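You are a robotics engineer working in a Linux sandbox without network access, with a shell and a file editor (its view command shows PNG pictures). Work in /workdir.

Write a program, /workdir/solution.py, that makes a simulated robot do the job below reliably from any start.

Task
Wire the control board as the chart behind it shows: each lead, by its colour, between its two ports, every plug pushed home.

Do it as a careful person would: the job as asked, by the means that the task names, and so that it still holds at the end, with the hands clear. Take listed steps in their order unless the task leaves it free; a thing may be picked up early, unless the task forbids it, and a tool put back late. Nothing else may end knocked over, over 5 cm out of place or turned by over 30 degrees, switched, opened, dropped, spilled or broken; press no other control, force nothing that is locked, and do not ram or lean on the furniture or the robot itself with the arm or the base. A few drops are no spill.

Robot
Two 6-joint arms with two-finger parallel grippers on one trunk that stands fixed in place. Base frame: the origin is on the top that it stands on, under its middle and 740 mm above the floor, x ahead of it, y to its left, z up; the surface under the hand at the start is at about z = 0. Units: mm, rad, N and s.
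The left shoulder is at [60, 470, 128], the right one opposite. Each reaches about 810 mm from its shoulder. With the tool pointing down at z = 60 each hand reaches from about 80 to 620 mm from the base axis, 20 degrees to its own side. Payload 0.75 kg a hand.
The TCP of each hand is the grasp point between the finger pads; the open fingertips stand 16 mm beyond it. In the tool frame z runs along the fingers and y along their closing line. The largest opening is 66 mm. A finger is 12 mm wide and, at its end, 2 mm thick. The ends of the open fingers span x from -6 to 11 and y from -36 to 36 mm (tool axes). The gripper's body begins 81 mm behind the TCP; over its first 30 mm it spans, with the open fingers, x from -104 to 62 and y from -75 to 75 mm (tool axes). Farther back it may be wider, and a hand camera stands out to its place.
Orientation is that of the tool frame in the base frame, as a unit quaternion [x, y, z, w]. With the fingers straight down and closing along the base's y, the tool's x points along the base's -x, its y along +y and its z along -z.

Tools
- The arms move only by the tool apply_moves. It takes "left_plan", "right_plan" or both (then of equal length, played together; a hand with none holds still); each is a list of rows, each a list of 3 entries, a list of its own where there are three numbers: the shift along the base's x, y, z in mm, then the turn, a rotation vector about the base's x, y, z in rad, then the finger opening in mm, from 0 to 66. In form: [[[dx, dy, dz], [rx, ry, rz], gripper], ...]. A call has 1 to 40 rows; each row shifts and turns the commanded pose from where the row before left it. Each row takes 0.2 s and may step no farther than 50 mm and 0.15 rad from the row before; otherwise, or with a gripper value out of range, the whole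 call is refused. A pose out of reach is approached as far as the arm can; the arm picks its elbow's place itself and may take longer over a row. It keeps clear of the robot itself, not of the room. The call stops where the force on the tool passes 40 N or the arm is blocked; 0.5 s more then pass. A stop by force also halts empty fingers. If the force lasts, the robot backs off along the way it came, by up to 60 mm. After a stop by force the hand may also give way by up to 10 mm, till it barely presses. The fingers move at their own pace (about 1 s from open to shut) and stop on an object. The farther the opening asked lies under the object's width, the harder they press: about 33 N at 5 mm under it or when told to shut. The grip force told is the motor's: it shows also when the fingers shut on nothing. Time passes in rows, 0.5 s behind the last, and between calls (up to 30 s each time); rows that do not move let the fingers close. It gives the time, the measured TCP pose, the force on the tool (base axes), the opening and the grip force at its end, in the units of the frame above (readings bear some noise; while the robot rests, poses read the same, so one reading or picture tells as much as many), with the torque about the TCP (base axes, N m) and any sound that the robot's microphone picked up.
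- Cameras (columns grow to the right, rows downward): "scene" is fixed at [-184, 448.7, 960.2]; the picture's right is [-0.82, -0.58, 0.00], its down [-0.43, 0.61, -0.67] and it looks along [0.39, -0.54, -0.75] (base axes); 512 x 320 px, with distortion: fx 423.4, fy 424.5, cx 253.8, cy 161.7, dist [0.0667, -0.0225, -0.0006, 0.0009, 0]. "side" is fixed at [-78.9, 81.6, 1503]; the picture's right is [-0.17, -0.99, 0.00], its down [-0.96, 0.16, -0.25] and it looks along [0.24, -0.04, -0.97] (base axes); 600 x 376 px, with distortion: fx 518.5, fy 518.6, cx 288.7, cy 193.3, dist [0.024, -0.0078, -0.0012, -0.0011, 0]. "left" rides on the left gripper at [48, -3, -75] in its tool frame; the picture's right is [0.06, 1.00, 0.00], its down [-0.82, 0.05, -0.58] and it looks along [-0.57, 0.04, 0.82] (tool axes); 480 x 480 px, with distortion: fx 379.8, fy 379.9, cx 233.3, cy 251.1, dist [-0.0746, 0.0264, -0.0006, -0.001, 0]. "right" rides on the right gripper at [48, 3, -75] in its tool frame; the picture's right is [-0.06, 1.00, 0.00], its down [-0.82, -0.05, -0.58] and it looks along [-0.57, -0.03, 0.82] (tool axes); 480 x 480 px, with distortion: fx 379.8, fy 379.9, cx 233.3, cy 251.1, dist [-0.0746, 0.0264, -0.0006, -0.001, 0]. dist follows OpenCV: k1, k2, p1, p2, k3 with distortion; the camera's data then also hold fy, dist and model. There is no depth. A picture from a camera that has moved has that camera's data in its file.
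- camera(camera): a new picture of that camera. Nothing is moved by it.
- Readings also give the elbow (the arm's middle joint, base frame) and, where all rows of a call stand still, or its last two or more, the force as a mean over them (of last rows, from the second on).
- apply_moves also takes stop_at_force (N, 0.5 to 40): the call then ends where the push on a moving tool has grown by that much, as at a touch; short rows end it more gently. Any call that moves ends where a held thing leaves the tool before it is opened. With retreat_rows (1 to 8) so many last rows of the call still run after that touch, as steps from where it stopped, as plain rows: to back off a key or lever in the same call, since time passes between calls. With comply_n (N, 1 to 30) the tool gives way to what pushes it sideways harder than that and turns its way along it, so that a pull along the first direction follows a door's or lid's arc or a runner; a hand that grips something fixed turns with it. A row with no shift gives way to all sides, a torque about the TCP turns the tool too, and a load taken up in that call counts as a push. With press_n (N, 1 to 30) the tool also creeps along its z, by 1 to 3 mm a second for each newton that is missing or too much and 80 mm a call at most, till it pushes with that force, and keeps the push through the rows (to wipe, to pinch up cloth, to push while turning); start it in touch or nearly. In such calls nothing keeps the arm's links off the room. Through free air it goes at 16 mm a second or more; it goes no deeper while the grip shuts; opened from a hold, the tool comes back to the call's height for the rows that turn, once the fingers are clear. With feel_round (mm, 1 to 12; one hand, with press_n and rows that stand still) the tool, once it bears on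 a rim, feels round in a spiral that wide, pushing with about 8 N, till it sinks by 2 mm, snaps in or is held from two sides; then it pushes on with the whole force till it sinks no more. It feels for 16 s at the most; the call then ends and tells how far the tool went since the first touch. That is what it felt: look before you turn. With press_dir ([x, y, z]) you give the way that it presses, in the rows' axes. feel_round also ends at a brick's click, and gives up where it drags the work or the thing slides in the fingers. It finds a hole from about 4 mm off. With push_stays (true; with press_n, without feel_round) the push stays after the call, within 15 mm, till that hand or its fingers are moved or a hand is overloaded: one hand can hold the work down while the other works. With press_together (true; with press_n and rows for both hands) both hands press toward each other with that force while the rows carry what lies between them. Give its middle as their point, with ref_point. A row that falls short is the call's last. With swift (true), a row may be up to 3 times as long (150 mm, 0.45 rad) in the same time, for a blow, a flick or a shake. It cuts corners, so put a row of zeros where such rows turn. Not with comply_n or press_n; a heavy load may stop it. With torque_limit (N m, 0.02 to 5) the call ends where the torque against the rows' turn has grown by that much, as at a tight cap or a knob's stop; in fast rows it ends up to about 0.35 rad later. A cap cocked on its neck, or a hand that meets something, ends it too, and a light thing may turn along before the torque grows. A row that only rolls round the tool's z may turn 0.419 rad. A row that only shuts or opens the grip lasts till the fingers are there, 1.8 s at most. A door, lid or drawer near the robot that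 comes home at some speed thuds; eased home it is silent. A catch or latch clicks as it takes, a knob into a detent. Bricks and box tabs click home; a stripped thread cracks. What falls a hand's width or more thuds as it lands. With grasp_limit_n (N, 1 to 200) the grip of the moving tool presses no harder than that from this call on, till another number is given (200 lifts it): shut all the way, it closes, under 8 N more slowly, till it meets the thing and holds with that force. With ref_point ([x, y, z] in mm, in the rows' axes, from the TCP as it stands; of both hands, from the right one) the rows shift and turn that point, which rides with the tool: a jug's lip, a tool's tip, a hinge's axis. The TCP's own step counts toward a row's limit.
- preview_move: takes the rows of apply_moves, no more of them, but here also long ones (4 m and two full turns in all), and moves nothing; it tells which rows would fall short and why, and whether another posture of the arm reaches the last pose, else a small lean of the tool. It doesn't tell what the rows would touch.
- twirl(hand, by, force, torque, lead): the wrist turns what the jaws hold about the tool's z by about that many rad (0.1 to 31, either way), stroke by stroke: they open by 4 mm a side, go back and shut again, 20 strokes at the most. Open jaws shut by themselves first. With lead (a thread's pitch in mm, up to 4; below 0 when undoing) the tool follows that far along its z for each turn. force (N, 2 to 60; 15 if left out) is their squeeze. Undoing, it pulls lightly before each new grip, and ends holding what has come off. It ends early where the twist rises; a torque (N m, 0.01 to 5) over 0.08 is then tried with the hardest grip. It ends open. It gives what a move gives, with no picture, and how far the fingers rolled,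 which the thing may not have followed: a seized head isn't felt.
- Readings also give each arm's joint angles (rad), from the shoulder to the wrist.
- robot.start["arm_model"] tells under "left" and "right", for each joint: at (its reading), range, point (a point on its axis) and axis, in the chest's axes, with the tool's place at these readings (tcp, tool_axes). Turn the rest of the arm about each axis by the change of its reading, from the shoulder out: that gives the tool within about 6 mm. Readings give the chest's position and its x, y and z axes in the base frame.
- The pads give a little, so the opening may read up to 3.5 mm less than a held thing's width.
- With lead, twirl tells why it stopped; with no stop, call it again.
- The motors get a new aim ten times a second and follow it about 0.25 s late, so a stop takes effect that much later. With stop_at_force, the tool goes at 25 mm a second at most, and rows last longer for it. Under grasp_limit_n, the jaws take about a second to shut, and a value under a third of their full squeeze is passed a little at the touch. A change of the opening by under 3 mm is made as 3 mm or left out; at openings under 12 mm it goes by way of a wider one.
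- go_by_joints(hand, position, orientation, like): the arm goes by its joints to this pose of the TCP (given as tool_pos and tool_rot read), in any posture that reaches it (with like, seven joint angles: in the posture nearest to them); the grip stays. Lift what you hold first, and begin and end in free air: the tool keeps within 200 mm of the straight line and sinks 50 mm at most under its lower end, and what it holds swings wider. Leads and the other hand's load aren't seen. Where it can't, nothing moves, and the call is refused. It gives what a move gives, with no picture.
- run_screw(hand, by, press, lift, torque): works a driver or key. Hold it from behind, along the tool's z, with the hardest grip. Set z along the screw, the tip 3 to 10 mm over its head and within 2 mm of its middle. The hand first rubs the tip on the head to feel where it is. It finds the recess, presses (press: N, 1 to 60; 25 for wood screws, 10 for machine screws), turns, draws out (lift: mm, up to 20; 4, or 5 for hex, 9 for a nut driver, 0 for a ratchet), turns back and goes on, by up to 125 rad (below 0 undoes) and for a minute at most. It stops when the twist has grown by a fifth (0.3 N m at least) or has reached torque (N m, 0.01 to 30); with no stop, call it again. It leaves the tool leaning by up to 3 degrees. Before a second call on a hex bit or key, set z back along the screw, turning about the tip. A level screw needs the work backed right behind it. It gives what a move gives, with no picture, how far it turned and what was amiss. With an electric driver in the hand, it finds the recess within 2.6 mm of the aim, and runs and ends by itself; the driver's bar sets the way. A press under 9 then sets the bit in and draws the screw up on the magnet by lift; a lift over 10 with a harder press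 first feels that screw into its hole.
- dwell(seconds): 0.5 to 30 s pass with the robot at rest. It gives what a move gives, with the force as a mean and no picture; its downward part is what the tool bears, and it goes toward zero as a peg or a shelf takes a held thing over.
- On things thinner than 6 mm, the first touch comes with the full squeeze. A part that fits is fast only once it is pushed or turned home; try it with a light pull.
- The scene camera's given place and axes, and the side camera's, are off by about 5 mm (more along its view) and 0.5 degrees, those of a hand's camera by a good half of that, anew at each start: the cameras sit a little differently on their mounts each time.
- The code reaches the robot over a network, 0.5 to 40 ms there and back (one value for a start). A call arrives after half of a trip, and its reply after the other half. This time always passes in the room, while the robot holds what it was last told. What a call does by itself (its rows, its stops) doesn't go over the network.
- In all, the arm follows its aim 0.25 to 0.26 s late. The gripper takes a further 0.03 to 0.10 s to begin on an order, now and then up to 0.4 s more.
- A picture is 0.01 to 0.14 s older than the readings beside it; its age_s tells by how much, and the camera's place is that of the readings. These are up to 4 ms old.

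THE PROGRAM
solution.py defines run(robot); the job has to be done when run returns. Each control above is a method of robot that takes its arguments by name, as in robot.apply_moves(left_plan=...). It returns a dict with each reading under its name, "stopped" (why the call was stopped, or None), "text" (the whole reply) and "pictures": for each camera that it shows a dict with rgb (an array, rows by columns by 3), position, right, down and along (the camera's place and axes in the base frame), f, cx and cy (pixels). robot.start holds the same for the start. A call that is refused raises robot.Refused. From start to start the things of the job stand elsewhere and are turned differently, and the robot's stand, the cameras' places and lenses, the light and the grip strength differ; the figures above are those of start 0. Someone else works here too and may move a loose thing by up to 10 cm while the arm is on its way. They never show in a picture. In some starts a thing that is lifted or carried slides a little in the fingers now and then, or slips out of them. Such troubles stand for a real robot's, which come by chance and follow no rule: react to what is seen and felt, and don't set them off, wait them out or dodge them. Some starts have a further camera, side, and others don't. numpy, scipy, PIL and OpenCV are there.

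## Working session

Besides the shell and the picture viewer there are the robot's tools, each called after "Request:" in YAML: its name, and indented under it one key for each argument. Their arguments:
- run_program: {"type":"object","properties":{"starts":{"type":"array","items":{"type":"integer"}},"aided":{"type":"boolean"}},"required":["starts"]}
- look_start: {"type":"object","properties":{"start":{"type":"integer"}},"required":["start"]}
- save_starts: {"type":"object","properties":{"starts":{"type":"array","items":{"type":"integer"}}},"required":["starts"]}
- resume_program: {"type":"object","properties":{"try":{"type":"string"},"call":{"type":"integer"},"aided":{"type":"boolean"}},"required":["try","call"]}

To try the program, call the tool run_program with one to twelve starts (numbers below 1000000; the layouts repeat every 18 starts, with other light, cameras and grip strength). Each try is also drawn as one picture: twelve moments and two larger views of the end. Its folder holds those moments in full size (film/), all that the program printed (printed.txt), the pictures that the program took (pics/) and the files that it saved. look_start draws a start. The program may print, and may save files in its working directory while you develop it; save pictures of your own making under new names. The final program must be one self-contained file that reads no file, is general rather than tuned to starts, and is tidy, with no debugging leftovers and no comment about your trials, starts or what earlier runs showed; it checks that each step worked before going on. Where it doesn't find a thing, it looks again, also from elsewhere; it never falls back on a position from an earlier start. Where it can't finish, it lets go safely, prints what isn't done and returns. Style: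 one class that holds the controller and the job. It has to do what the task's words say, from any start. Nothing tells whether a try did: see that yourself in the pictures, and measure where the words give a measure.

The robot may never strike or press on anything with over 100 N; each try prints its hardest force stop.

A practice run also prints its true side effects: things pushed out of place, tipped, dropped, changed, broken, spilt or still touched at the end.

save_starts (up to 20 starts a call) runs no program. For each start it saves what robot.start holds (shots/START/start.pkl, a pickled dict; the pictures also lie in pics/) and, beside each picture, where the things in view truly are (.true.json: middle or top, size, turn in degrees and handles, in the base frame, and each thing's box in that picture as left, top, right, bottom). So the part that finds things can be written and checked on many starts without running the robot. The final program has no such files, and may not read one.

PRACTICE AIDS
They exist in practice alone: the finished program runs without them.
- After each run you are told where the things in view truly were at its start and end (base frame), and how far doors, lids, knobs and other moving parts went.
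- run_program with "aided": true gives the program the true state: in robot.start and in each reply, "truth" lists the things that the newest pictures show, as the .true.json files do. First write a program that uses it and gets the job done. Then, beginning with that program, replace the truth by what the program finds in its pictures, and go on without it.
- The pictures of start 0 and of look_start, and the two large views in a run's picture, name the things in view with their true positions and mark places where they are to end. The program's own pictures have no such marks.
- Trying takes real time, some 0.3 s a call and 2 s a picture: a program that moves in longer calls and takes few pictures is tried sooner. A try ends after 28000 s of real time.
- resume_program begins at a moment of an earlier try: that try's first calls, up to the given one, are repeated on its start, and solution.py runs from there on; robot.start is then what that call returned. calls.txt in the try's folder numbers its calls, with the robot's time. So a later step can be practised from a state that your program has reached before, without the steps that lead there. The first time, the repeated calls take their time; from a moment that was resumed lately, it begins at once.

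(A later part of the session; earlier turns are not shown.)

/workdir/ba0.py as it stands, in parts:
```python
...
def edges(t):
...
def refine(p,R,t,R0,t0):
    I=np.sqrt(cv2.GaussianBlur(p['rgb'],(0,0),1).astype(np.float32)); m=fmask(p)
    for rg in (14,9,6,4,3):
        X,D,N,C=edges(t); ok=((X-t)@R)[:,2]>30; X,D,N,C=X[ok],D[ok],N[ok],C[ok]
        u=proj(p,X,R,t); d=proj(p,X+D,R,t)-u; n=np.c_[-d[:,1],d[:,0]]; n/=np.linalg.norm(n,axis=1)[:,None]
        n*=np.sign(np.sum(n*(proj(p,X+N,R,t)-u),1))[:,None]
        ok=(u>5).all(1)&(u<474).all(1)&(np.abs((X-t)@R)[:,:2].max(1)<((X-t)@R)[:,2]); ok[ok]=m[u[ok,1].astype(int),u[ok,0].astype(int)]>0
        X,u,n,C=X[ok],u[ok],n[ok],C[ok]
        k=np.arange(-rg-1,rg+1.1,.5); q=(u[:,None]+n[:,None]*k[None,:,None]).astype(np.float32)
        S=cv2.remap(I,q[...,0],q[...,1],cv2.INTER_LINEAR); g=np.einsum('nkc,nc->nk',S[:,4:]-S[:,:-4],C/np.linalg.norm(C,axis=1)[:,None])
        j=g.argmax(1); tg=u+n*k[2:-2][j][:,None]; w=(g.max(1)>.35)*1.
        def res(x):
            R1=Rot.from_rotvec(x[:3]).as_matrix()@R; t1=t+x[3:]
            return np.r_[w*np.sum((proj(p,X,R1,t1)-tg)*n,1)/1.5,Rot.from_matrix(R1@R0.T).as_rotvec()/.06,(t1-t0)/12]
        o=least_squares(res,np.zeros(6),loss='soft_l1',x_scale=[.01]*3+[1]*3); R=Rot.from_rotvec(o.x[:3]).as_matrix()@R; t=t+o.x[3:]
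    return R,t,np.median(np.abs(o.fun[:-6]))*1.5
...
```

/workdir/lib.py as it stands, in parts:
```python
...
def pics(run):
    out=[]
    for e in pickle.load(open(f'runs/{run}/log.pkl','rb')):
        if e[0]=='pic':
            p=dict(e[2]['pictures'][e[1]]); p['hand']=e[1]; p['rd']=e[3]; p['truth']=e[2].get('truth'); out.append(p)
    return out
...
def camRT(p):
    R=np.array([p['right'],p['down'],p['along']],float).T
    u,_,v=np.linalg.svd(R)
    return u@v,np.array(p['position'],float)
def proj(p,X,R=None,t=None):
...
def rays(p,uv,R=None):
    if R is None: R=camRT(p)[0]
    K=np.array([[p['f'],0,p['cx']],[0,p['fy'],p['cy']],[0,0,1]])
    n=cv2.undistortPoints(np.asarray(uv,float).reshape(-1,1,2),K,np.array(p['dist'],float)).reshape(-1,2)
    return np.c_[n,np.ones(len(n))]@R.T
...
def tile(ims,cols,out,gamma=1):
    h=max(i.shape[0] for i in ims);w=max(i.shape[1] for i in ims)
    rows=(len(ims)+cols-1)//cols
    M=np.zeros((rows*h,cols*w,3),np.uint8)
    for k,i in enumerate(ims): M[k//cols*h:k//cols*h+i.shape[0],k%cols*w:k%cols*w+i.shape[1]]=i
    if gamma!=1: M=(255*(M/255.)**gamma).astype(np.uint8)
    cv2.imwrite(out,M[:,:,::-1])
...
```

```bash
cd /workdir; python3 - <<'E'
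from lib import *
np.set_printoptions(suppress=True,linewidth=220,precision=1)
P=pics('003_start0'); p=P[0]; R,t=camRT(p); Rt=Rot.from_quat(p['rd']['right_tool_rot']).as_matrix(); Rc=Rt.T@R; tc=Rt.T@(t-p['rd']['right_tool_pos'])
def line(obs):
    N=[]
    for sg,a,b in obs:
        d=rays(p,[a,b],Rc); n=np.cross(*d); n[1]*=sg; N.append(n/np.linalg.norm(n))
    return np.linalg.svd(N)[2][-1]
print('back',line([(-1,(97,168),(0,218)),(1,(359,152),(480,176)),(-1,(164,164),(0,234)),(1,(291,156),(420,191))])*60)
print('inner',line([(-1,(108.5,201),(16,480)),(1,(353,188),(468,480)),(-1,(173,197),(113,480)),(1,(286.5,191),(379,480))])*60)
E
mkdir -p src; cat > src/a_geom.py <<'E'
"""Wires the control board as the chart behind it shows."""
import cv2
import numpy as np
from scipy.spatial.transform import Rotation

HANDS = ("left", "right")
DEG = np.pi / 180
OPEN = 66.0

# The board, in its own frame: the origin lies on the bench under the middle of the modules'
# front faces; x points into them, y to the left, z up.
TOP, DEPTH, PLATE, LIP, PORT_Z, BOARD_END = 44.0, 63.0, 4.0, 4.0, 20.0, 325.0
WOOD, BLACK = (165, 128, 75), (28, 28, 28)
MODULES = (  # y, width, colour, width of the printed name, and its ink's middle from y
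    (282, 58, (175, 140, 30), 41, 1.9), (202, 90, (180, 170, 150), 39, 0.8), (122, 58, (45, 43, 40), 40, -0.1),
    (0, 174, (110, 110, 105), 82, 0.0), (-122, 58, (190, 90, 30), 34, -0.8), (-202, 90, (35, 115, 105), 38, 0.6),
    (-282, 58, (80, 50, 115), 42, 1.0))
PORTS = (  # y, kind, label
    (282, "round", "OUT"), (223, "round", "POWER"), (181, "square", "NET"), (122, "flat", "DATA"),
    (63, "square", "NET"), (21, "flat", "DATA"), (-21, "round", "LAMP"), (-63, "square", "BUS"),
    (-122, "round", "IN"), (-181, "square", "IN"), (-223, "square", "OUT"), (-282, "square", "IN"))
LABELS = {  # width, and the ink's middle from the label's: to the left, upward
    "OUT": (19, 0.5, 0.2), "POWER": (29, 0.0, 0.2), "NET": (18, 1.0, 0.2), "DATA": (23, 0.6, 0.0),
    "LAMP": (26, -0.7, -0.1), "BUS": (18.5, 0.5, -0.1), "IN": (9, 0.15, 0.0)}
MOUTHS = {"round": (8.0, 8.0), "square": (14.5, 11.0), "flat": (14.6, 7.2)}

# A finger's outline in the hand's frame, y counted outward from its pad.
FINGER = np.array([(24.0, 22.0, -20.0), (11.5, 1.0, 15.6), (11.5, 0.0, 15.6), (1.5, 0.0, 16.0), (-10.0, 0.0, -49.0)])

# Half of the band within which friction holds each joint.
STICTION = np.array([0.10, 0.95, 0.40, 0.25, 0.25, 0.15]) * DEG


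# ---------------------------------------------------------------------------- geometry

def pose(turn=(0, 0, 0), shift=(0, 0, 0)):
    """A 4 x 4 pose from a rotation vector (or matrix) and a shift."""
    T = np.eye(4)
    turn = np.array(turn, float)
    T[:3, :3] = turn if turn.ndim == 2 else cv2.Rodrigues(turn)[0]
    T[:3, 3] = shift
    return T


def inverse(T):
    return pose(T[:3, :3].T, -T[:3, :3].T @ T[:3, 3])


def apply(T, points):
    return np.asarray(points, float) @ T[:3, :3].T + T[:3, 3]


def rotvec(R):
    return Rotation.from_matrix(R[:3, :3]).as_rotvec()


def nudge(z):
    """A small pose from three shifts and three turns."""
    return pose(z[3:], z[:3])


def offset(T):
    """The inverse of nudge."""
    return np.r_[T[:3, 3], rotvec(T)]


def gap(A, B):
    """Shift and turn from pose A to pose B, in the axes that both are given in."""
    return np.r_[B[:3, 3] - A[:3, 3], rotvec(B[:3, :3] @ A[:3, :3].T)]


def flat(x, y, z, yaw):
    return pose((0, 0, yaw), (x, y, z))


def heading(T):
    return np.arctan2(T[1, 0], T[0, 0])


def wrap(angle):
    return (angle + np.pi) % (2 * np.pi) - np.pi


def downward(lean=0.0):
    """The hand pointing down, its camera behind it, its fingers leaning ahead (+x) by lean."""
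    return pose((0, -lean, 0)) @ pose((0, np.pi, 0))


def spread(*sigmas):
    """A covariance from three spreads in mm and three in degrees."""
    return np.diag((np.array(sigmas, float) * [1, 1, 1, DEG, DEG, DEG]) ** 2)


def forward(arm, q):
    """The tool's pose at joint angles q, and the Jacobian of its shift and turn."""
    T, axes, points = np.eye(4), [], []
    for axis, point, angle in zip(arm["axis"], arm["point"], q - arm["at"]):
        axes.append(T[:3, :3] @ axis)
        points.append(apply(T, point))
        R = cv2.Rodrigues(axis * angle)[0]
        T = T @ pose(R, point - R @ point)
    T = T @ arm["tool"]
    axes = np.array(axes)
    return T, np.vstack([np.cross(axes, T[:3, 3] - np.array(points)).T, axes.T])


def solve(arm, target, q):
    """Joint angles near q that put the tool at target, or None."""
    q = np.array(q, float)
    weight = np.array([1, 1, 1, 200, 200, 200.0])
    for _ in range(40):
        T, J = forward(arm, q)
        miss, J = gap(T, target) * weight, J * weight[:, None]
        if np.abs(miss).max() < 0.01:
            return q
        step = np.linalg.solve(J.T @ J + 4 * np.eye(6), J.T @ miss)
        q = np.clip(q + step * min(1, 0.5 / np.abs(step).max()), *arm["range"].T)
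    return None


def project(view, points):
    """Pixels of points given in the camera's frame."""
    points = np.asarray(points, float)
    depth = np.maximum(points[..., 2], 5.0)
    x, y = np.clip(points[..., 0] / depth, -3, 3), np.clip(points[..., 1] / depth, -3, 3)
    k1, k2, p1, p2 = view["dist"][:4]
    r2 = np.minimum(x * x + y * y, 1.5)
    scale = 1 + k1 * r2 + k2 * r2 * r2
    return np.stack([view["f"] * (x * scale + 2 * p1 * x * y + p2 * (r2 + 2 * x * x)) + view["cx"],
                     view["fy"] * (y * scale + p1 * (r2 + 2 * y * y) + 2 * p2 * x * y) + view["cy"]], -1)


def sample(image, pixels):
    pixels = np.asarray(pixels, np.float32)
    if pixels.ndim == 2:
        return sample(image, pixels[:, None])[:, 0]
    return cv2.remap(image, pixels[..., 0], pixels[..., 1], cv2.INTER_LINEAR)


def camera_pose(picture):
    u, _, v = np.linalg.svd(np.array([picture["right"], picture["down"], picture["along"]], float).T)
    return pose(u @ v, picture["position"])


def fit(view, T, prior, measure, rounds):
    """Refines T (a thing's pose in the camera's frame) under a prior covariance in the thing's frame.

    measure(T, round) gives points of the thing, the pixels where they are seen, the direction in
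    which each is measured and its spread. Returns the change, its covariance and the residuals.
    """
    z, stiffness = np.zeros(6), np.linalg.inv(prior)
    normal, residual = stiffness, np.zeros(0)
    steps = np.diag([1e-2] * 3 + [1e-4] * 3)
    for each in rounds:
        found = measure(T @ nudge(z), each)
        if len(found) == 0:
            return np.zeros(6), prior, np.zeros(0)
        points, seen, direction, sigma = found[:, :3], found[:, 3:5], found[:, 5:7], found[:, 7]

        def misses(change):
            return np.sum((project(view, apply(T @ nudge(change), points)) - seen) * direction, 1) / sigma

        residual = misses(z)
        J = np.array([(misses(z + step) - residual) / step.sum() for step in steps]).T
        for softness in (8, 4, 2, 1.5, 1.5):
            weight = 1 / (1 + (residual / softness) ** 2)
            normal = J.T @ (J * weight[:, None]) + stiffness
            z = z - np.linalg.solve(normal, J.T @ (residual * weight) + stiffness @ z)
            residual = misses(z)
    return z, np.linalg.inv(normal), residual


def find_edges(view, T, edges, reach, sigma, least=0.4):
    """Looks across a thing's edges for steps of the expected colour.

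    Each row of edges holds a point, the edge's direction, a direction to its inner side and the
    colour step (inner less outer, in roots of the values). Returns rows as fit() takes them.
    """
    points, along, inward, contrast = edges[:, :3], edges[:, 3:6], edges[:, 6:9], edges[:, 9:]
    pixels = project(view, apply(T, points))
    tangent = project(view, apply(T, points + along)) - pixels
    across = np.c_[-tangent[:, 1], tangent[:, 0]] / (np.linalg.norm(tangent, axis=1)[:, None] + 1e-9)
    across *= np.sign(np.sum(across * (project(view, apply(T, points + inward)) - pixels), 1))[:, None]
    ticks = np.arange(-reach - 1.5, reach + 1.6, 0.5)
    line = pixels[:, None] + across[:, None] * ticks[None, :, None]
    shade = np.einsum("nkc,nc->nk", sample(view["root"], line), contrast / np.linalg.norm(contrast, axis=1)[:, None])
    free = sample(view["free"], line) > 0.99
    step = (shade[:, 4:] - shade[:, :-4]) * (free[:, 4:] & free[:, :-4])
    best = step[:, 1:-1].argmax(1) + 1
    before, peak, after = (step[np.arange(len(step)), best + k] for k in (-1, 0, 1))
    good = (peak > least) & (before > 0) & (after > 0) & (peak >= np.maximum(before, after))
    good &= sample(view["free"], pixels) > 0.99
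    place = ticks[best + 2] + 0.25 * (before - after) / np.minimum(before - 2 * peak + after, -1e-6)
    return np.c_[points, pixels + across * place[:, None], across, np.full(len(points), sigma)][good]


def edge_rows(start, end, inward, inner, outer, pitch=6.0, margin=4.0):
    """Points along a straight edge, as find_edges() takes them."""
    start, end = np.array(start, float), np.array(end, float)
    length = np.linalg.norm(end - start)
    along = (end - start) / length
    return [np.r_[start + along * s, along, inward, np.sqrt(inner) - np.sqrt(outer)]
            for s in np.linspace(margin, length - margin, max(2, int(length / pitch)))]


# ---------------------------------------------------------------------------- the fingers

def finger_outline(opening, side):
    return FINGER * [1, side, 1] + [0, side * opening / 2, 0]


def free_of_fingers(view, mount, opening, margin=3):
    """1 where the picture is not covered by the fingers."""
    height, width = view["rgb"].shape[:2]
    free = np.ones((height, width), np.uint8)
    for side in (-1, 1):
        far, *tip, root = project(view, apply(inverse(mount), finger_outline(opening, side)))
        far, root = tip[0] + 8 * (far - tip[0]), tip[-1] + 3 * (root - tip[-1])
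        outline = np.array([far, *tip, root, (far[0], root[1])])
        cv2.fillPoly(free, [np.int32(outline * 4)], 0, shift=2)
    free[[0, -1]], free[:, [0, -1]] = 0, 0
    return cv2.erode(free, np.ones((2 * margin + 1,) * 2, np.uint8)).astype(np.float32)


def find_mount(views, mount):
    """The camera's pose in the frame of the fingers, from their outline in several pictures."""
    brightest = np.max([view["root"] for view in views], 0)
    view = dict(views[0], root=brightest, free=np.ones(brightest.shape[:2], np.float32))
    rows = []
    for side in (-1, 1):
        far, back, tip, front, root = finger_outline(view["opening"], side)
        rows += edge_rows(back, (back + far) / 2, (0, side, -3), BLACK, WOOD, 2, 1.5)
        rows += edge_rows(tip, front, (0, side, 0), BLACK, WOOD, 1, 1.5)
        rows += edge_rows(front, (front + root) / 2, (0, side, 0), BLACK, WOOD, 3, 1.5)
    z, _, residual = fit(view, inverse(mount), spread(4, 4, 4, 0.3, 0.3, 0.3),
                         lambda T, reach: find_edges(view, T, np.array(rows), reach, reach / 5, 0.8), (30, 15, 6, 3))
    if np.sum(np.abs(residual) < 2) < len(rows) / 2:
        return None
    return inverse(inverse(mount) @ nudge(z))


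# ---------------------------------------------------------------------------- the board

def board_edges():
    rows = edge_rows((-LIP, -BOARD_END, 0), (-LIP, BOARD_END, 0), (0, 0, 1), BLACK, WOOD)
    for y, width, colour, _, _ in MODULES:
        colour = np.array(colour)
        if colour.max() < 60:
            continue
        rows += edge_rows((0, y - width / 2, PLATE), (0, y + width / 2, PLATE), (0, 0, 1), colour, BLACK)
        for side in (-1, 1):
            end = y + side * width / 2
            rows += edge_rows((0, end, PLATE), (0, end, TOP), (0, -side, 0), colour, colour * 0.3)
            rows += edge_rows((0, end, TOP), (0.6 * DEPTH, end, TOP), (0, -side, 0), colour, colour * 0.3)
    return np.array(rows)


def board_marks():
    """The ports and the printing: middle, its ink's offset, upward direction, width and height."""
    marks = []
    for y, kind, label in PORTS:
        width, aside, up = LABELS[label]
        marks.append(((0, y, PORT_Z), (0, 0), (0, 0, 1), *MOUTHS[kind]))
        marks.append(((0, y, 36.0), (aside, up), (0, 0, 1), width, 7.0))
        marks.append(((10.3, y, TOP + 0.25), (aside, up), (1, 0, 0), width, 7.0))
    return marks + [((28.4, y, TOP + 0.25), (aside, 0), (1, 0, 0), width, 9.0) for y, _, _, width, aside in MODULES]


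BOARD_EDGES, BOARD_MARKS = board_edges(), board_marks()


def find_marks(view, T, sigma):
    """Finds the middles of the ports and labels near where T puts them; rows as fit() takes them."""
    rows, eye = [], inverse(T)[:3, 3]
    left = np.array([0.0, 1.0, 0.0])
    for index, (middle, ink, up, width, height) in enumerate(BOARD_MARKS):
        middle, up = np.array(middle, float), np.array(up, float)
        sight = eye - middle
        distance = np.linalg.norm(sight)
        if sight @ np.cross(up, left) * view["f"] < 0.45 * distance ** 2 or index in view.get("hidden", ()):
            continue
        a = np.arange(-width / 2 - 3, width / 2 + 3.1, 0.4)
        b = np.arange(-height / 2 - 2, height / 2 + 2.1, 0.4)
        place = middle
        for _ in range(2):
            pixels = project(view, apply(T, place + a[None, :, None] * left + b[:, None, None] * up))
            shown = sample(view["free"], pixels).min(0) > 0.99
            whole = shown[4:-4].all()
            if shown.sum() < 25 or (not whole and index % 3 == 0 and index < 36):
                break
            patch = sample(view["log"], pixels)[:, shown]
            low, high = (cv2.blur(rim.mean(0, keepdims=True), (9, 1)) for rim in (patch[:2], patch[-2:]))
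            share = np.linspace(0, 1, len(b))[:, None, None]
            ink_depth = np.linalg.norm(patch - low * (1 - share) - high * share, axis=-1)
            full = np.percentile(ink_depth, 93)
            if full < 0.15:
                break
            weight = np.clip(ink_depth / full - 0.3, 0, 0.5)
            move = np.array([weight.sum(0) @ a[shown], weight.sum(1) @ b]) / weight.sum()
            place = place + (move[0] - ink[0]) * whole * left + move[1] * up
        else:
            breadth = np.sqrt(weight.sum(1) @ (b - move[1]) ** 2 / weight.sum()) / height
            if not 0.17 < breadth < 0.42 or abs(move[1]) > 0.8 or np.linalg.norm(low - high, axis=-1).max() > 0.6:
                continue
            point = middle + move[0] * left + ink[1] * whole * up
            seen = place + (ink[0] if whole else move[0]) * left
            point = middle + (ink[0] if whole else move[0]) * left + ink[1] * whole * up
            pixel, to_left, to_up = project(view, apply(T, [seen, seen + left, seen + up]))
            for line, size in ((to_left - pixel, 1 if whole else 3), (to_up - pixel, 1 + width / 15 if whole else 0)):
                if size:
                    rows.append(np.r_[point, pixel, np.array([-line[1], line[0]]) / np.linalg.norm(line), sigma * size, index])
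    return np.array(rows)


def sketch_board(view, T, shrink, border):
    """A coarse drawing of the board at T, with its coverage as a fourth channel."""
    size = np.array(view["rgb"].shape[:2]) // shrink + 2 * border
    image = np.zeros((*size, 4), np.uint8)

    def face(corners, colour):
        corners = apply(T, corners)
        if corners[:, 2].min() > 15:
            pixels = project(view, corners) / shrink + border
            cv2.fillConvexPoly(image, np.int32(pixels * 8), [int(v) for v in colour] + [255], 8, 3)

    for y in range(-340, 340, 20):
        face([(-25, y, 0), (DEPTH + 40, y, 0), (DEPTH + 40, y + 20, 0), (-25, y + 20, 0)], WOOD)
    for y in np.arange(-BOARD_END, BOARD_END, 26):
        face([(-LIP, y, 0), (DEPTH + LIP, y, PLATE), (DEPTH + LIP, y + 26, PLATE), (-LIP, y + 26, 0)], BLACK)
    eye = inverse(T)[:3, 3]
    for y, width, colour, _, _ in sorted(MODULES, key=lambda module: -abs(module[0] - eye[1])):
        a, b, colour = y - width / 2, y + width / 2, np.array(colour)
        for end in (a, b):
            face([(0, end, PLATE), (DEPTH, end, PLATE), (DEPTH, end, TOP), (0, end, TOP)], colour * 0.5)
        face([(0, a, PLATE), (0, b, PLATE), (0, b, TOP), (0, a, TOP)], colour * 0.85)
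        face([(0, a, TOP), (0, b, TOP), (DEPTH, b, TOP), (DEPTH, a, TOP)], colour)
    return image.astype(np.float32)


def correlate(image, shown, pattern, covered):
    """Normalised correlation of a masked pattern over a masked image, and the overlap's area."""
    def slide(a, b):
        return cv2.matchTemplate(np.ascontiguousarray(a, np.float32), np.ascontiguousarray(b, np.float32), cv2.TM_CCORR)

    area = slide(shown, covered) + 1
    both = first = second = 0
    for k in range(3):
        a, b = image[..., k] * shown, pattern[..., k] * covered
        sum_a, sum_b = slide(a, covered), slide(shown, b)
        both = both + slide(a, b) - sum_a * sum_b / area
        first = first + slide(a * image[..., k], covered) - sum_a ** 2 / area
        second = second + slide(shown, b * pattern[..., k]) - sum_b ** 2 / area
    return both / np.sqrt(np.maximum(first * second, 1.0)), area


def match_board(view, T, border):
    """Rolls and swings the camera till the drawing of the board fits the picture; also gives the score."""
    shrink = 4
    picture = cv2.resize(view["root"], None, fx=1 / shrink, fy=1 / shrink, interpolation=cv2.INTER_AREA)
    free = cv2.resize(view["free"], None, fx=1 / shrink, fy=1 / shrink, interpolation=cv2.INTER_AREA) > 0.99
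    best = (-1.0, T)
    for roll in np.arange(-8, 9, 2) * DEG:
        rolled = pose((0, 0, roll)) @ T
        sketch = sketch_board(view, rolled, shrink, border)
        score, area = correlate(np.sqrt(sketch[..., :3]), sketch[..., 3] / 255, picture, free)
        score *= area > 1200
        row, column = np.unravel_index(score.argmax(), score.shape)
        if score[row, column] > best[0]:
            swing = np.array([row - border, border - column, 0]) * shrink / view["f"]
            best = (score[row, column], pose(swing) @ rolled)
    return best
E
cat > t_mark.py <<'E'
import sys; sys.path.insert(0,'src')
from a_geom import *
from lib import pics,start,tile,zoom,pickle
np.set_printoptions(suppress=True,linewidth=220,precision=2)
def mkview(p):
    v=dict(p); g=cv2.GaussianBlur(p['rgb'].astype(np.float32),(0,0),.7); v['root']=np.sqrt(g); v['log']=np.log(g+12); v['opening']=p['rd'][p['hand']+'_gripper_width']; return v
def mount0(st,h): return inverse(pose(Rotation.from_quat(st[h+'_tool_rot']).as_matrix(),st[h+'_tool_pos']))@camera_pose(st['pictures'][h])
if __name__=='__main__':
  V,_,_=pickle.load(open('ba2.pkl','rb')); res={}; ims=[]
  for run in ('003_start0','003_start3','003_start6'):
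    A=[mkview(p) for p in pics(run)]; P=[p for p in A if p['opening']>60]; st=start(run); M={}
    for h in HANDS:
        m0=mount0(st,h); hv=[p for p in P if p['hand']==h]
        for k in (0,4,8): M[h]=find_mount(hv[k:k+3],m0); print(run,h,offset(m0@inverse(M[h]))*[1,1,1,57,57,57] if M[h] is not None else None)
    for i in (1,24,26,30):
        v=A[i]; f=free_of_fingers(v,M[v['hand']],v['opening'],0); im=v['rgb'].copy(); im[...,0][f==0]+=60; ims.append(im)
    for v in V:
        if v['run']!=run: continue
        p=P[v['i']]; p['free']=free_of_fingers(p,M[p['hand']],p['opening']); T=inverse(pose(v['R'],v['t']-[0,0,1]))
        z,S,r=fit(p,T,spread(10,10,10,3,3,3),lambda T,s:find_marks(p,T,s),(.5,.2)); T=T@nudge(z); f=find_marks(p,T,.2)
        for row in f:
            d=(project(p,apply(T,row[:3]))-row[3:5])@row[5:7]; res.setdefault((int(row[8]),int(abs(row[5])>.7)),[]).append(d*np.linalg.norm(apply(T,row[:3]))/380*np.sign(row[5] if abs(row[5])>.7 else row[6]))
  for k in range(43): print(k,*[f'{len(r):3d} {np.median(r):5.2f} {1.48*np.median(np.abs(r-np.median(r))):.2f} |' for j in (0,1) for r in [np.array(res.get((k,j),[0]))]],end='\n' if k%3==2 else '   ')
  tile(ims[:8],4,'v/a.png',.7)
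E
python3 t_mark.py
```

```text
back [ 23.7 -29.3 -46.6]
inner [26.7 -9.  53. ]
003_start0 left [-3.15  2.43  1.86 -0.47 -0.46  0.04]
003_start0 left [-3.14  2.42  1.83 -0.45 -0.45  0.03]
003_start0 left [-3.15  2.42  1.82 -0.49 -0.43  0.01]
003_start0 right [ 0.54 -0.83 -0.02  0.42 -0.16 -0.14]
003_start0 right [ 0.53 -0.83 -0.01  0.43 -0.11 -0.13]
003_start0 right [ 0.53 -0.83 -0.03  0.42 -0.13 -0.12]
003_start3 left [-3.71 -1.56  1.18  0.02 -0.47  0.05]
003_start3 left [-3.81 -1.58  1.16 -0.01 -0.39 -0.09]
003_start3 left [-4.02 -1.42  1.18  0.33 -0.22  0.22]
003_start3 right [-7.78  0.75  0.81  0.02 -0.52 -0.08]
003_start3 right None
003_start3 right [-7.84  0.9   0.74  0.36 -0.46 -0.08]
003_start6 left [-5.95  2.25 -0.46 -0.16 -0.63 -0.12]
003_start6 left [-5.99  2.25 -0.48 -0.19 -0.58 -0.15]
003_start6 left [-6.3   2.48 -0.42  0.3  -0.08 -0.1 ]
003_start6 right [-0.58 -1.6  -3.17  0.43 -0.25 -0.05]
003_start6 right [-0.57 -1.61 -3.2   0.42 -0.22 -0.09]
003_start6 right [-0.61 -1.56 -3.19  0.52 -0.12 -0.04]
0  14  0.03 0.05 |  14  0.08 0.07 |   1  18 -0.04 0.07 |  14  0.01 0.14 |   2  21  0.03 0.06 |  13 -0.18 0.08 |
3  31  0.05 0.04 |  31  0.05 0.08 |   4  36 -0.03 0.05 |  26  0.01 0.09 |   5  39  0.00 0.03 |  25  0.07 0.18 |
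6  32  0.03 0.03 |  32  0.04 0.06 |   7  37 -0.04 0.04 |  30 -0.01 0.07 |   8  42 -0.00 0.04 |  27 -0.23 0.19 |
9  27  0.02 0.04 |  27 -0.01 0.15 |   10  31  0.03 0.05 |  27  0.03 0.11 |   11  36 -0.03 0.05 |  23 -0.01 0.08 |
12  18 -0.02 0.05 |  18 -0.04 0.13 |   13  24  0.09 0.05 |  17  0.03 0.07 |   14  27 -0.04 0.04 |  17  0.04 0.09 |
15  13  0.02 0.03 |  13  0.07 0.15 |   16  18  0.07 0.06 |  13 -0.07 0.06 |   17  21 -0.07 0.06 |  11  0.01 0.05 |
18  15  0.02 0.03 |  15  0.04 0.09 |   19  21  0.06 0.06 |  14 -0.11 0.15 |   20  22 -0.05 0.07 |  13 -0.04 0.20 |
21  18  0.01 0.02 |  18 -0.01 0.10 |   22  21  0.06 0.03 |  17  0.05 0.07 |   23  23 -0.07 0.06 |  16  0.04 0.09 |
24  22  0.01 0.06 |  22  0.03 0.08 |   25  24  0.06 0.04 |  22 -0.00 0.04 |   26  31 -0.10 0.04 |  19  0.00 0.03 |
27  21  0.03 0.03 |  21 -0.00 0.06 |   28  22  0.03 0.02 |  21  0.01 0.11 |   29  27 -0.01 0.05 |  20  0.02 0.07 |
30  14  0.00 0.12 |  14 -0.10 0.22 |   31  16 -0.01 0.05 |  13 -0.11 0.14 |   32  18  0.02 0.04 |  13 -0.23 0.13 |
33   4 -0.61 0.17 |   4 -0.02 0.15 |   34   5 -0.13 0.12 |   5  0.56 0.41 |   35   5  0.16 0.04 |   5  0.36 0.48 |
36  23 -0.07 0.09 |  13  0.00 0.24 |   37  45 -0.01 0.03 |  28  0.11 0.27 |   38  41  0.02 0.06 |  23 -0.04 0.20 |
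39  33 -0.04 0.07 |   7  0.29 0.37 |   40  26  0.06 0.05 |  15 -0.21 0.11 |   41  29 -0.06 0.10 |  16 -0.05 0.27 |
42  10  0.06 0.29 |   4  1.05 0.13 |   
```

View /workdir/v/a.png

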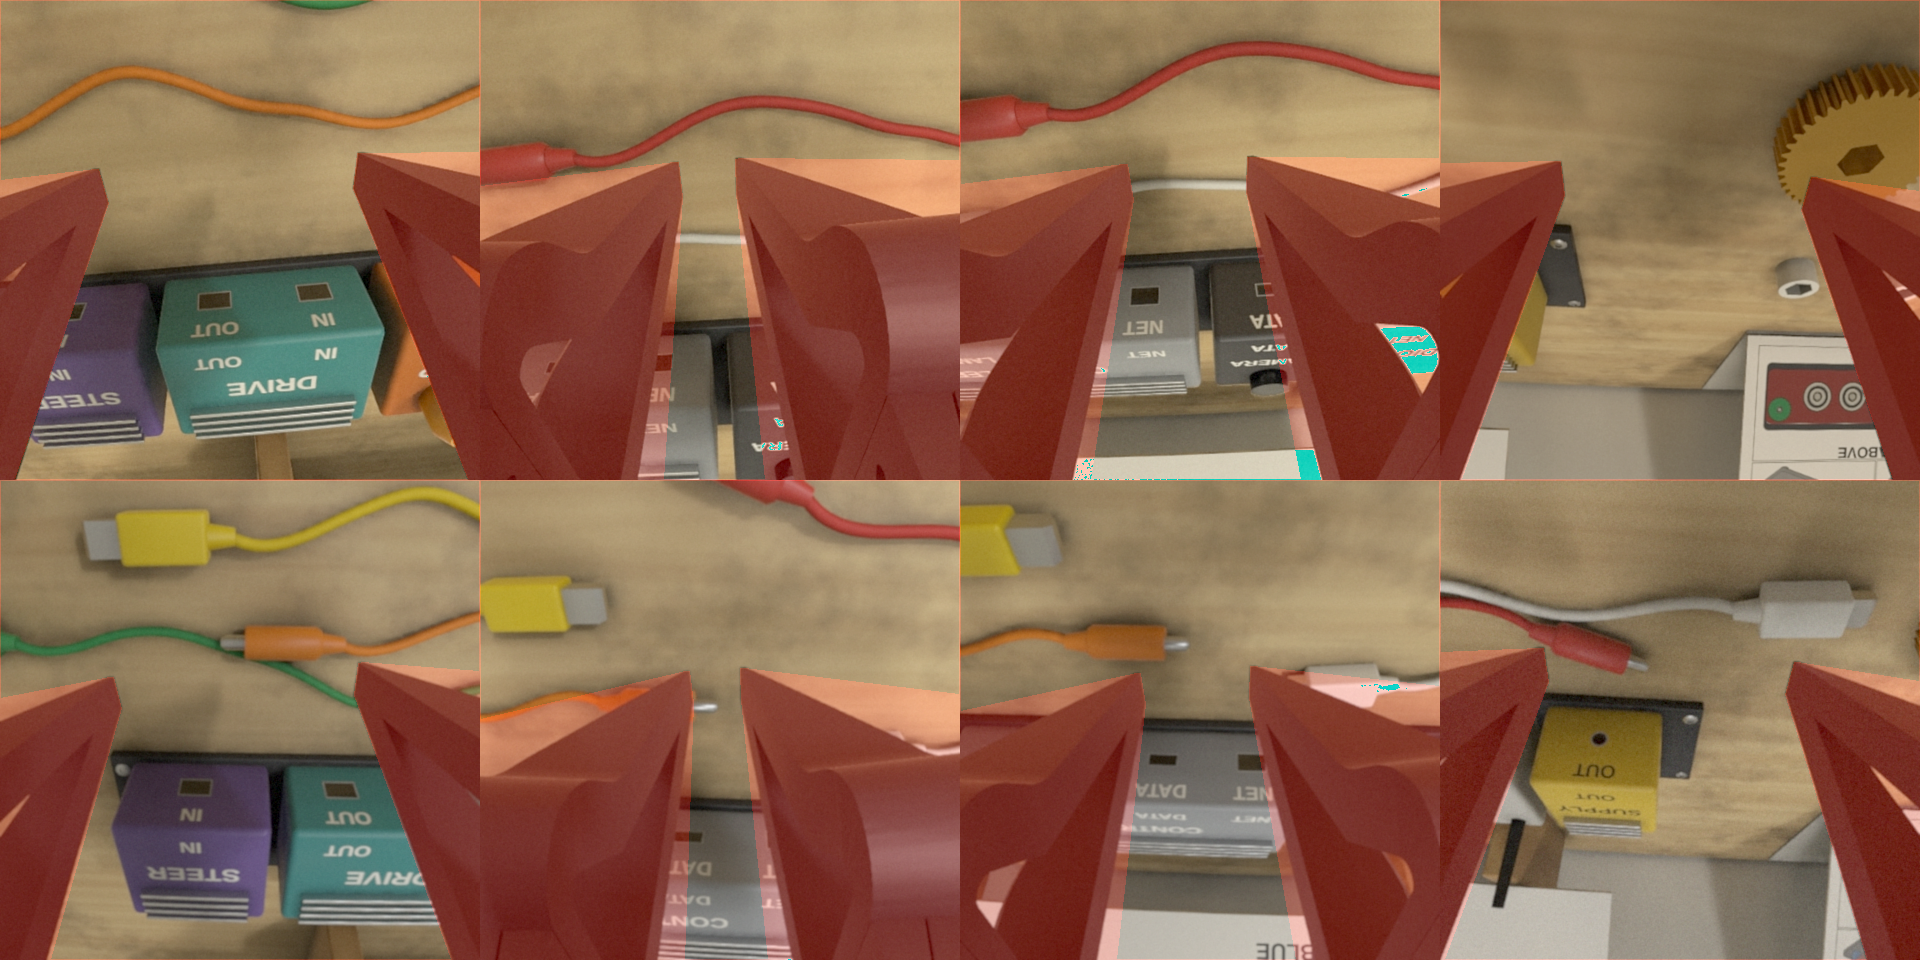

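```bash
cd /workdir; python3 - <<'E'
from t_mark import *
import a_geom
from scipy.optimize import least_squares
A=[mkview(p) for p in pics('003_start0')]; st=start('003_start0'); M=find_mount(A[:3],mount0(st,'right')); v=A[0]
inner=[(66,-1,(108.5,201)),(66,1,(353,188)),(66,-1,(16,480)),(66,1,(468,480)),(30.4,-1,(173,197)),(30.4,1,(286.5,191)),(30.4,-1,(113,480)),(30.4,1,(379,480)),(14.5,-1,(157,480)),(14.5,1,(336,480))]
back=[(66,-1,(97,168)),(66,1,(359,152)),(66,-1,(0,218)),(66,1,(480,176)),(30.4,-1,(164,164)),(30.4,1,(291,156)),(30.4,-1,(0,234)),(30.4,1,(420,191)),(30.4,1,(480,208)),(14.5,1,(445,218)),(14.5,-1,(10,234))]
for name,obs,p0,z1 in (('inner',inner,FINGER[3],-35),('back',back,FINGER[1],-15)):
    def res(x):
        r=[]
        for w,s,u in obs:
            L=(p0+np.linspace(-.2,1.6,400)[:,None]*(np.r_[x,z1]-p0))*[1,s,1]+[0,s*w/2,0]; r.append(np.linalg.norm(project(v,apply(inverse(M),L))-u,axis=1).min())
        return r
    best=min((least_squares(res,[a,b],diff_step=.02) for a in (-20,5,20) for b in (3,20)),key=lambda o:o.cost); print(name,best.x,z1,best.fun)
im=A[24]['rgb'].mean(-1); print([ (r,np.argmax(np.abs(np.diff(im[r,140:200])))+140.5,np.argmax(np.abs(np.diff(im[r,270:350])))+270.5) for r in (260,300,400,470)])
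E
```

```text
inner [-23.94   8.47] -35 [0.35 0.49 4.53 2.94 0.46 0.57 3.53 4.37 6.82 4.51]
back [ 1.55 60.59] -15 [ 0.28  0.4  10.18  8.51  0.59  0.59  2.2   1.8   2.01  5.81  4.89]
[(260, np.float64(192.5), np.float64(270.5)), (300, np.float64(185.5), np.float64(277.5)), (400, np.float64(169.5), np.float64(308.5)), (470, np.float64(158.5), np.float64(294.5))]
```

```bash
cd /workdir; python3 - <<'E'
from t_mark import *
from lib import rays
A=[mkview(p) for p in pics('003_start0')]; st=start('003_start0'); M=find_mount(A[:3],mount0(st,'right')); v=A[0]
mx=np.max([a['root'] for a in A[:24]],0).sum(-1)
def edge(im,r,c0,sg):
    c=np.arange(int(c0)-8,int(c0)+9); g=-sg*(im[r,c+1]-im[r,c-1]); k=g.argmax(); w=np.maximum(g[max(k-2,0):k+3],0); return (w@c[max(k-2,0):k+3])/w.sum()
for w,im,(l0,l1,r0,r1) in ((66,mx,(108.5,16,353,468)),(30.4,np.maximum(A[26]['root'].sum(-1),0),(173,113,286.5,379)),(14.5,np.maximum(A[24]['root'],A[25]['root']).sum(-1),(202,157,257,318))):
  for sg,c0,c1 in ((-1,l0,l1),(1,r0,r1)):
    rows=np.array([215,235,350,420,440,470]); u=np.array([(edge(im,r,c0+(c1-c0)*(r-195)/285,sg),r) for r in rows]); d=rays(v,u,M[:3,:3]); 
    # where the ray meets the pad's plane
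    s=(sg*w/2-M[1,3])/d[:,1]; print(w,sg,u[:,0],(M[:3,3]+d*s[:,None])[:,[0,2]].round(1).tolist())
E
```

```text
66 -1 [103.2   96.65  57.91  34.89  28.26  18.45] [[0.8, 10.4], [-0.7, 3.1], [-6.5, -28.3], [-8.8, -41.3], [-9.4, -44.5], [-10.2, -48.9]]
66 1 [363.91 371.97 417.87 444.97 452.92 464.25] [[-0.3, 4.9], [-1.6, -2.2], [-6.8, -32.0], [-9.0, -44.2], [-9.4, -47.2], [-10.2, -51.3]]
30.4 -1 [169.1  164.73 139.25 124.64 120.81 114.01] [[1.1, 7.7], [0.6, -0.7], [-1.3, -33.5], [-2.2, -45.7], [-2.6, -48.5], [-2.6, -52.6]]
30.4 1 [292.28 297.58 343.39 363.77 369.08 377.68] [[1.2, 4.1], [1.1, -4.7], [8.4, -43.6], [8.1, -53.2], [7.9, -55.4], [7.8, -58.5]]
14.5 -1 [199.26 195.84 177.28 166.66 163.48 158.33] [[2.3, 4.7], [3.0, -5.4], [4.8, -39.1], [5.2, -50.4], [5.3, -53.0], [5.7, -56.5]]
14.5 1 [260.32 264.62 297.4  302.22 316.48 312.29] [[4.2, -0.3], [7.5, -14.0], [21.5, -54.2], [17.5, -58.3], [22.7, -62.9], [18.6, -62.9]]
```

```bash
cd /workdir; python3 - <<'E'
from t_mark import *
from lib import rays
from scipy.optimize import least_squares
A=[mkview(p) for p in pics('003_start0')]; st=start('003_start0'); M=find_mount(A[:3],mount0(st,'right')); v=A[0]
rows=[215,235,350,420,440,470]
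D=[(66,-1,[103.2,96.65,57.91,34.89,28.26,18.45]),(66,1,[363.91,371.97,417.87,444.97,452.92,464.25]),(30.4,-1,[169.1,164.73,139.25,124.64,120.81,114.01]),(30.4,1,[292.28,297.58,343.39,363.77,369.08,377.68]),(14.5,-1,[199.26,195.84,177.28,166.66,163.48,158.33])]
def res(x):
    r=[]; Mm=M@nudge([x[4],0,0,0,x[5],0])
    for w,sg,c in D:
        a=np.array([x[0],sg*(w/2+x[1]),16]); b=np.array([x[2],sg*(w/2+x[3]),-35]); n=np.cross(a-Mm[:3,3],b-Mm[:3,3]); n/=np.linalg.norm(n)
        r+=list(rays(v,np.c_[c,rows],Mm[:3,:3])@n*380)
    return np.r_[r,x[5]/.005]
o=least_squares(res,[1.5,0,-10,2,0,0],loss='soft_l1'); print(o.x,o.fun)
mx=np.max([a['root'] for a in A[:24]],0).sum(-1)
def vedge(im,c,r0):
    r=np.arange(int(r0)-9,int(r0)+10); g=-(im[r+1,c]-im[r-1,c]); k=g.argmax(); w=np.maximum(g[max(k-2,0):k+3],0); return (w@r[max(k-2,0):k+3])/w.sum()
D=[]
for w,im,sg,a,b in ((66,mx,-1,(97,168),(0,218)),(66,mx,1,(359,152),(480,176)),(30.4,A[26]['root'].sum(-1),-1,(164,164),(20,226)),(30.4,A[26]['root'].sum(-1),1,(291,156),(420,191)),(14.5,A[25]['root'].sum(-1),-1,(195,163),(60,222)),(14.5,A[25]['root'].sum(-1),1,(260,158),(400,200))):
    D.append((w,sg,[(int(c),vedge(im,int(c),r)) for c,r in np.linspace(a,b,8)[1:-1]]))
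def res(x):
    r=[]
    for w,sg,c in D:
        a=np.array([x[0],sg*(w/2+1),15.6]); b=np.array([x[1],sg*(w/2+x[2]),-15]); n=np.cross(a-M[:3,3],b-M[:3,3]); n/=np.linalg.norm(n)
        r+=list(rays(v,c,M[:3,:3])@n*380)
    return np.r_[r]
o=least_squares(res,[11.5,15,20],loss='soft_l1'); print(o.x,o.fun)
E
```

```text
[  1.72  -0.29 -20.14   7.37  -3.4    0.04] [-0.67 -0.82  0.26  1.05  1.36  1.7  -1.56 -0.57  4.49  7.74  8.46 10.11  0.04 -0.03  0.43  0.21 -0.15  0.36  0.08  1.49 -5.45 -3.03 -1.88 -0.78  0.22  0.25 -0.4  -1.27 -1.36 -1.09  7.  ]
[11.84 17.09 16.51] [ -0.01   0.08  -0.24 -12.   -14.43 -16.87   0.06   0.02   0.07  -0.13  -0.07   0.05   0.18   0.58   0.65   0.86   0.91   0.68  -0.18  -0.1    0.11   0.17   0.21   0.42   0.1    0.54   0.55   0.62   0.83   0.92  -0.04
   0.22   0.38   0.5    0.88   0.77]
```

```bash
cd /workdir; python3 - <<'E'
from t_mark import *
from lib import rays
from scipy.optimize import least_squares
A=[mkview(p) for p in pics('003_start0')]; st=start('003_start0'); M=find_mount(A[:3],mount0(st,'right')); v=A[0]
rows=np.array([215,235,350,420,440,470])
D=[(66,-1,[103.2,96.65,57.91,34.89,28.26,18.45]),(66,1,[363.91,371.97,417.87,444.97,452.92,464.25]),(30.4,-1,[169.1,164.73,139.25,124.64,120.81,114.01]),(30.4,1,[292.28,297.58,343.39,363.77,369.08,377.68]),(14.5,-1,[199.26,195.84,177.28,166.66,163.48,158.33])]
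for side in (-1,1):
  def res(x):
    r=[]
    for w,sg,c in D:
        if sg!=side: continue
        a=np.array([x[0],sg*(w/2+x[1]),16]); b=np.array([x[2],sg*(w/2+x[3]),-35]); n=np.cross(a-M[:3,3],b-M[:3,3]); n/=np.linalg.norm(n)
        r+=list(rays(v,np.c_[c,rows],M[:3,:3])@n*380)
    return np.r_[r]
  o=least_squares(res,[1.5,0,-10,2],loss='soft_l1'); print(o.x,o.fun)
print(M)
E
```

```text
[  1.75  -0.01 -17.31   5.62] [ 0.22 -0.12 -0.18 -0.1   0.    0.03 -0.06 -0.12  0.36  0.16 -0.2   0.33 -0.05  0.1   0.12 -0.34 -0.3   0.15]
[  5.65  -1.95 -34.42  13.1 ] [-0.05  0.06  0.01  0.06 -0.16  0.08 -0.17  1.44 -4.29 -1.14  0.23  1.65]
[[ -0.06  -0.82  -0.57  47.09]
 [  1.    -0.05  -0.03   3.17]
 [ -0.01  -0.57   0.82 -75.76]
 [  0.     0.     0.     1.  ]]
```

```bash
cd /workdir; python3 - <<'E'
import re
s=open('src/a_geom.py').read()
s=s.replace("FINGER = np.array([(24.0, 22.0, -20.0), (11.5, 1.0, 15.6), (11.5, 0.0, 15.6), (1.5, 0.0, 16.0), (-10.0, 0.0, -49.0)])","FINGER = np.array([(17.0, 16.5, -15.0), (11.8, 1.0, 15.6), (11.5, 0.0, 15.6), (1.7, 0.0, 16.0), (-17.3, 5.6, -35.0)])")
s=s.replace("""(282, 58, (175, 140, 30), 41, 1.9), (202, 90, (180, 170, 150), 39, 0.8)""","""(282, 58, (175, 140, 30), 41, 1.9), (202, 90, (180, 170, 150), 39, 0.7)""").replace("82, 0.0), (-122, 58, (190, 90, 30), 34, -0.8)","82, -0.2), (-122, 58, (190, 90, 30), 34, -0.6)").replace("(80, 50, 115), 42, 1.0)","(80, 50, 115), 42, 0.0)")
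s=s.replace("            point = middle + move[0] * left + ink[1] * whole * up\n","")
open('src/a_geom.py','w').write(s)
E
python3 t_mark.py | head -18; python3 - <<'E'
from t_mark import *
V,_,_=pickle.load(open('ba2.pkl','rb'))
ims=[]
for run,by,name,n in (('003_start3',-158.5,'yellow plug',0),('003_start3',-158.5,'orange plug',0),('003_start0',-185.2,'white plug',0),('003_start3',-158.5,'yellow plug',1),('003_start3',-158.5,'red plug',1),('003_start0',-185.2,'white plug',1)):
    P=[p for p in pics(run) if p['rd'][p['hand']+'_gripper_width']>60]
    tr=[t for t in start(run)['truth'] if t['name']==name][n]; Tp=flat(tr['centre'][0]-420,tr['centre'][1]-by,6.5,(tr['yaw']+90)*DEG)
    best=None
    for v in V:
        if v['run']!=run: continue
        T=inverse(pose(v['R'],v['t']-[0,0,1]))@Tp; u=project(P[v['i']],apply(T,[(-28,0,0),(28,0,0)]))
        if u.min()>15 and u[:,0].max()<465 and (u[:,1].max()<150 or (u[:,0].min()>125 and u[:,0].max()<345 and u[:,1].max()<400)) and (best is None or T[2,3]<best[0]): best=(T[2,3],T,P[v['i']])
    if best is None: continue
    _,T,p=best; z=0 if name[0] in 'or' else 6.3; print(name,inverse(T)[:3,3])
    a,b=np.meshgrid(np.arange(-36,36,.125),np.arange(-20,20,.125)); im=sample(p['rgb'],project(p,apply(T,np.stack([a,b,a*0+z],-1))))
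    for k in range(-35,36,5): cv2.line(im,(int((k+36)*8),0),(int((k+36)*8),8+8*(k%10==0)),(255,255,0)); cv2.line(im,(0,int((k+20)*8)),(8+8*(k%10==0),int((k+20)*8)),(255,255,0))
    ims.append(im)
tile(ims,3,'v/a.png',.8)
E
```

```text
003_start0 left [-3.31  2.73  2.18  0.14  0.03  0.15]
003_start0 left [-3.3   2.72  2.16  0.14  0.04  0.12]
003_start0 left [-3.31  2.74  2.12  0.11  0.03  0.14]
003_start0 right [ 0.5  -1.05  0.24 -0.04  0.1  -0.29]
003_start0 right [ 0.51 -1.09  0.22 -0.14  0.07 -0.32]
003_start0 right [ 0.51 -1.07  0.25 -0.07  0.08 -0.32]
003_start3 left [-3.98 -1.46  1.51  0.22  0.13  0.16]
003_start3 left [-3.99 -1.5   1.49  0.17  0.05  0.14]
003_start3 left [-3.97 -1.56  1.48  0.02 -0.02  0.06]
003_start3 right [-8.12  0.67  1.09 -0.12  0.03 -0.22]
003_start3 right [-8.13  0.68  1.08 -0.1   0.02 -0.23]
003_start3 right [-8.13  0.73  1.08  0.02  0.11 -0.16]
003_start6 left [-6.21  2.47 -0.11  0.26 -0.03 -0.04]
003_start6 left [-6.22  2.47 -0.11  0.26 -0.02 -0.03]
003_start6 left [-6.19  2.4  -0.14  0.11 -0.1  -0.1 ]
003_start6 right [-0.6  -1.85 -2.91 -0.08 -0.01 -0.22]
003_start6 right [-0.6  -1.83 -2.94 -0.04  0.04 -0.2 ]
003_start6 right [-0.6  -1.83 -2.93 -0.04  0.04 -0.22]
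yellow plug [-28.46  16.36 133.2 ]
orange plug [ 1.11 92.62 86.32]
white plug [ 12.98  62.68 136.19]
yellow plug [-72.87 -79.53 214.14]
red plug [-33.21 -52.43 213.15]
white plug [-72.7  -93.85 160.72]
```

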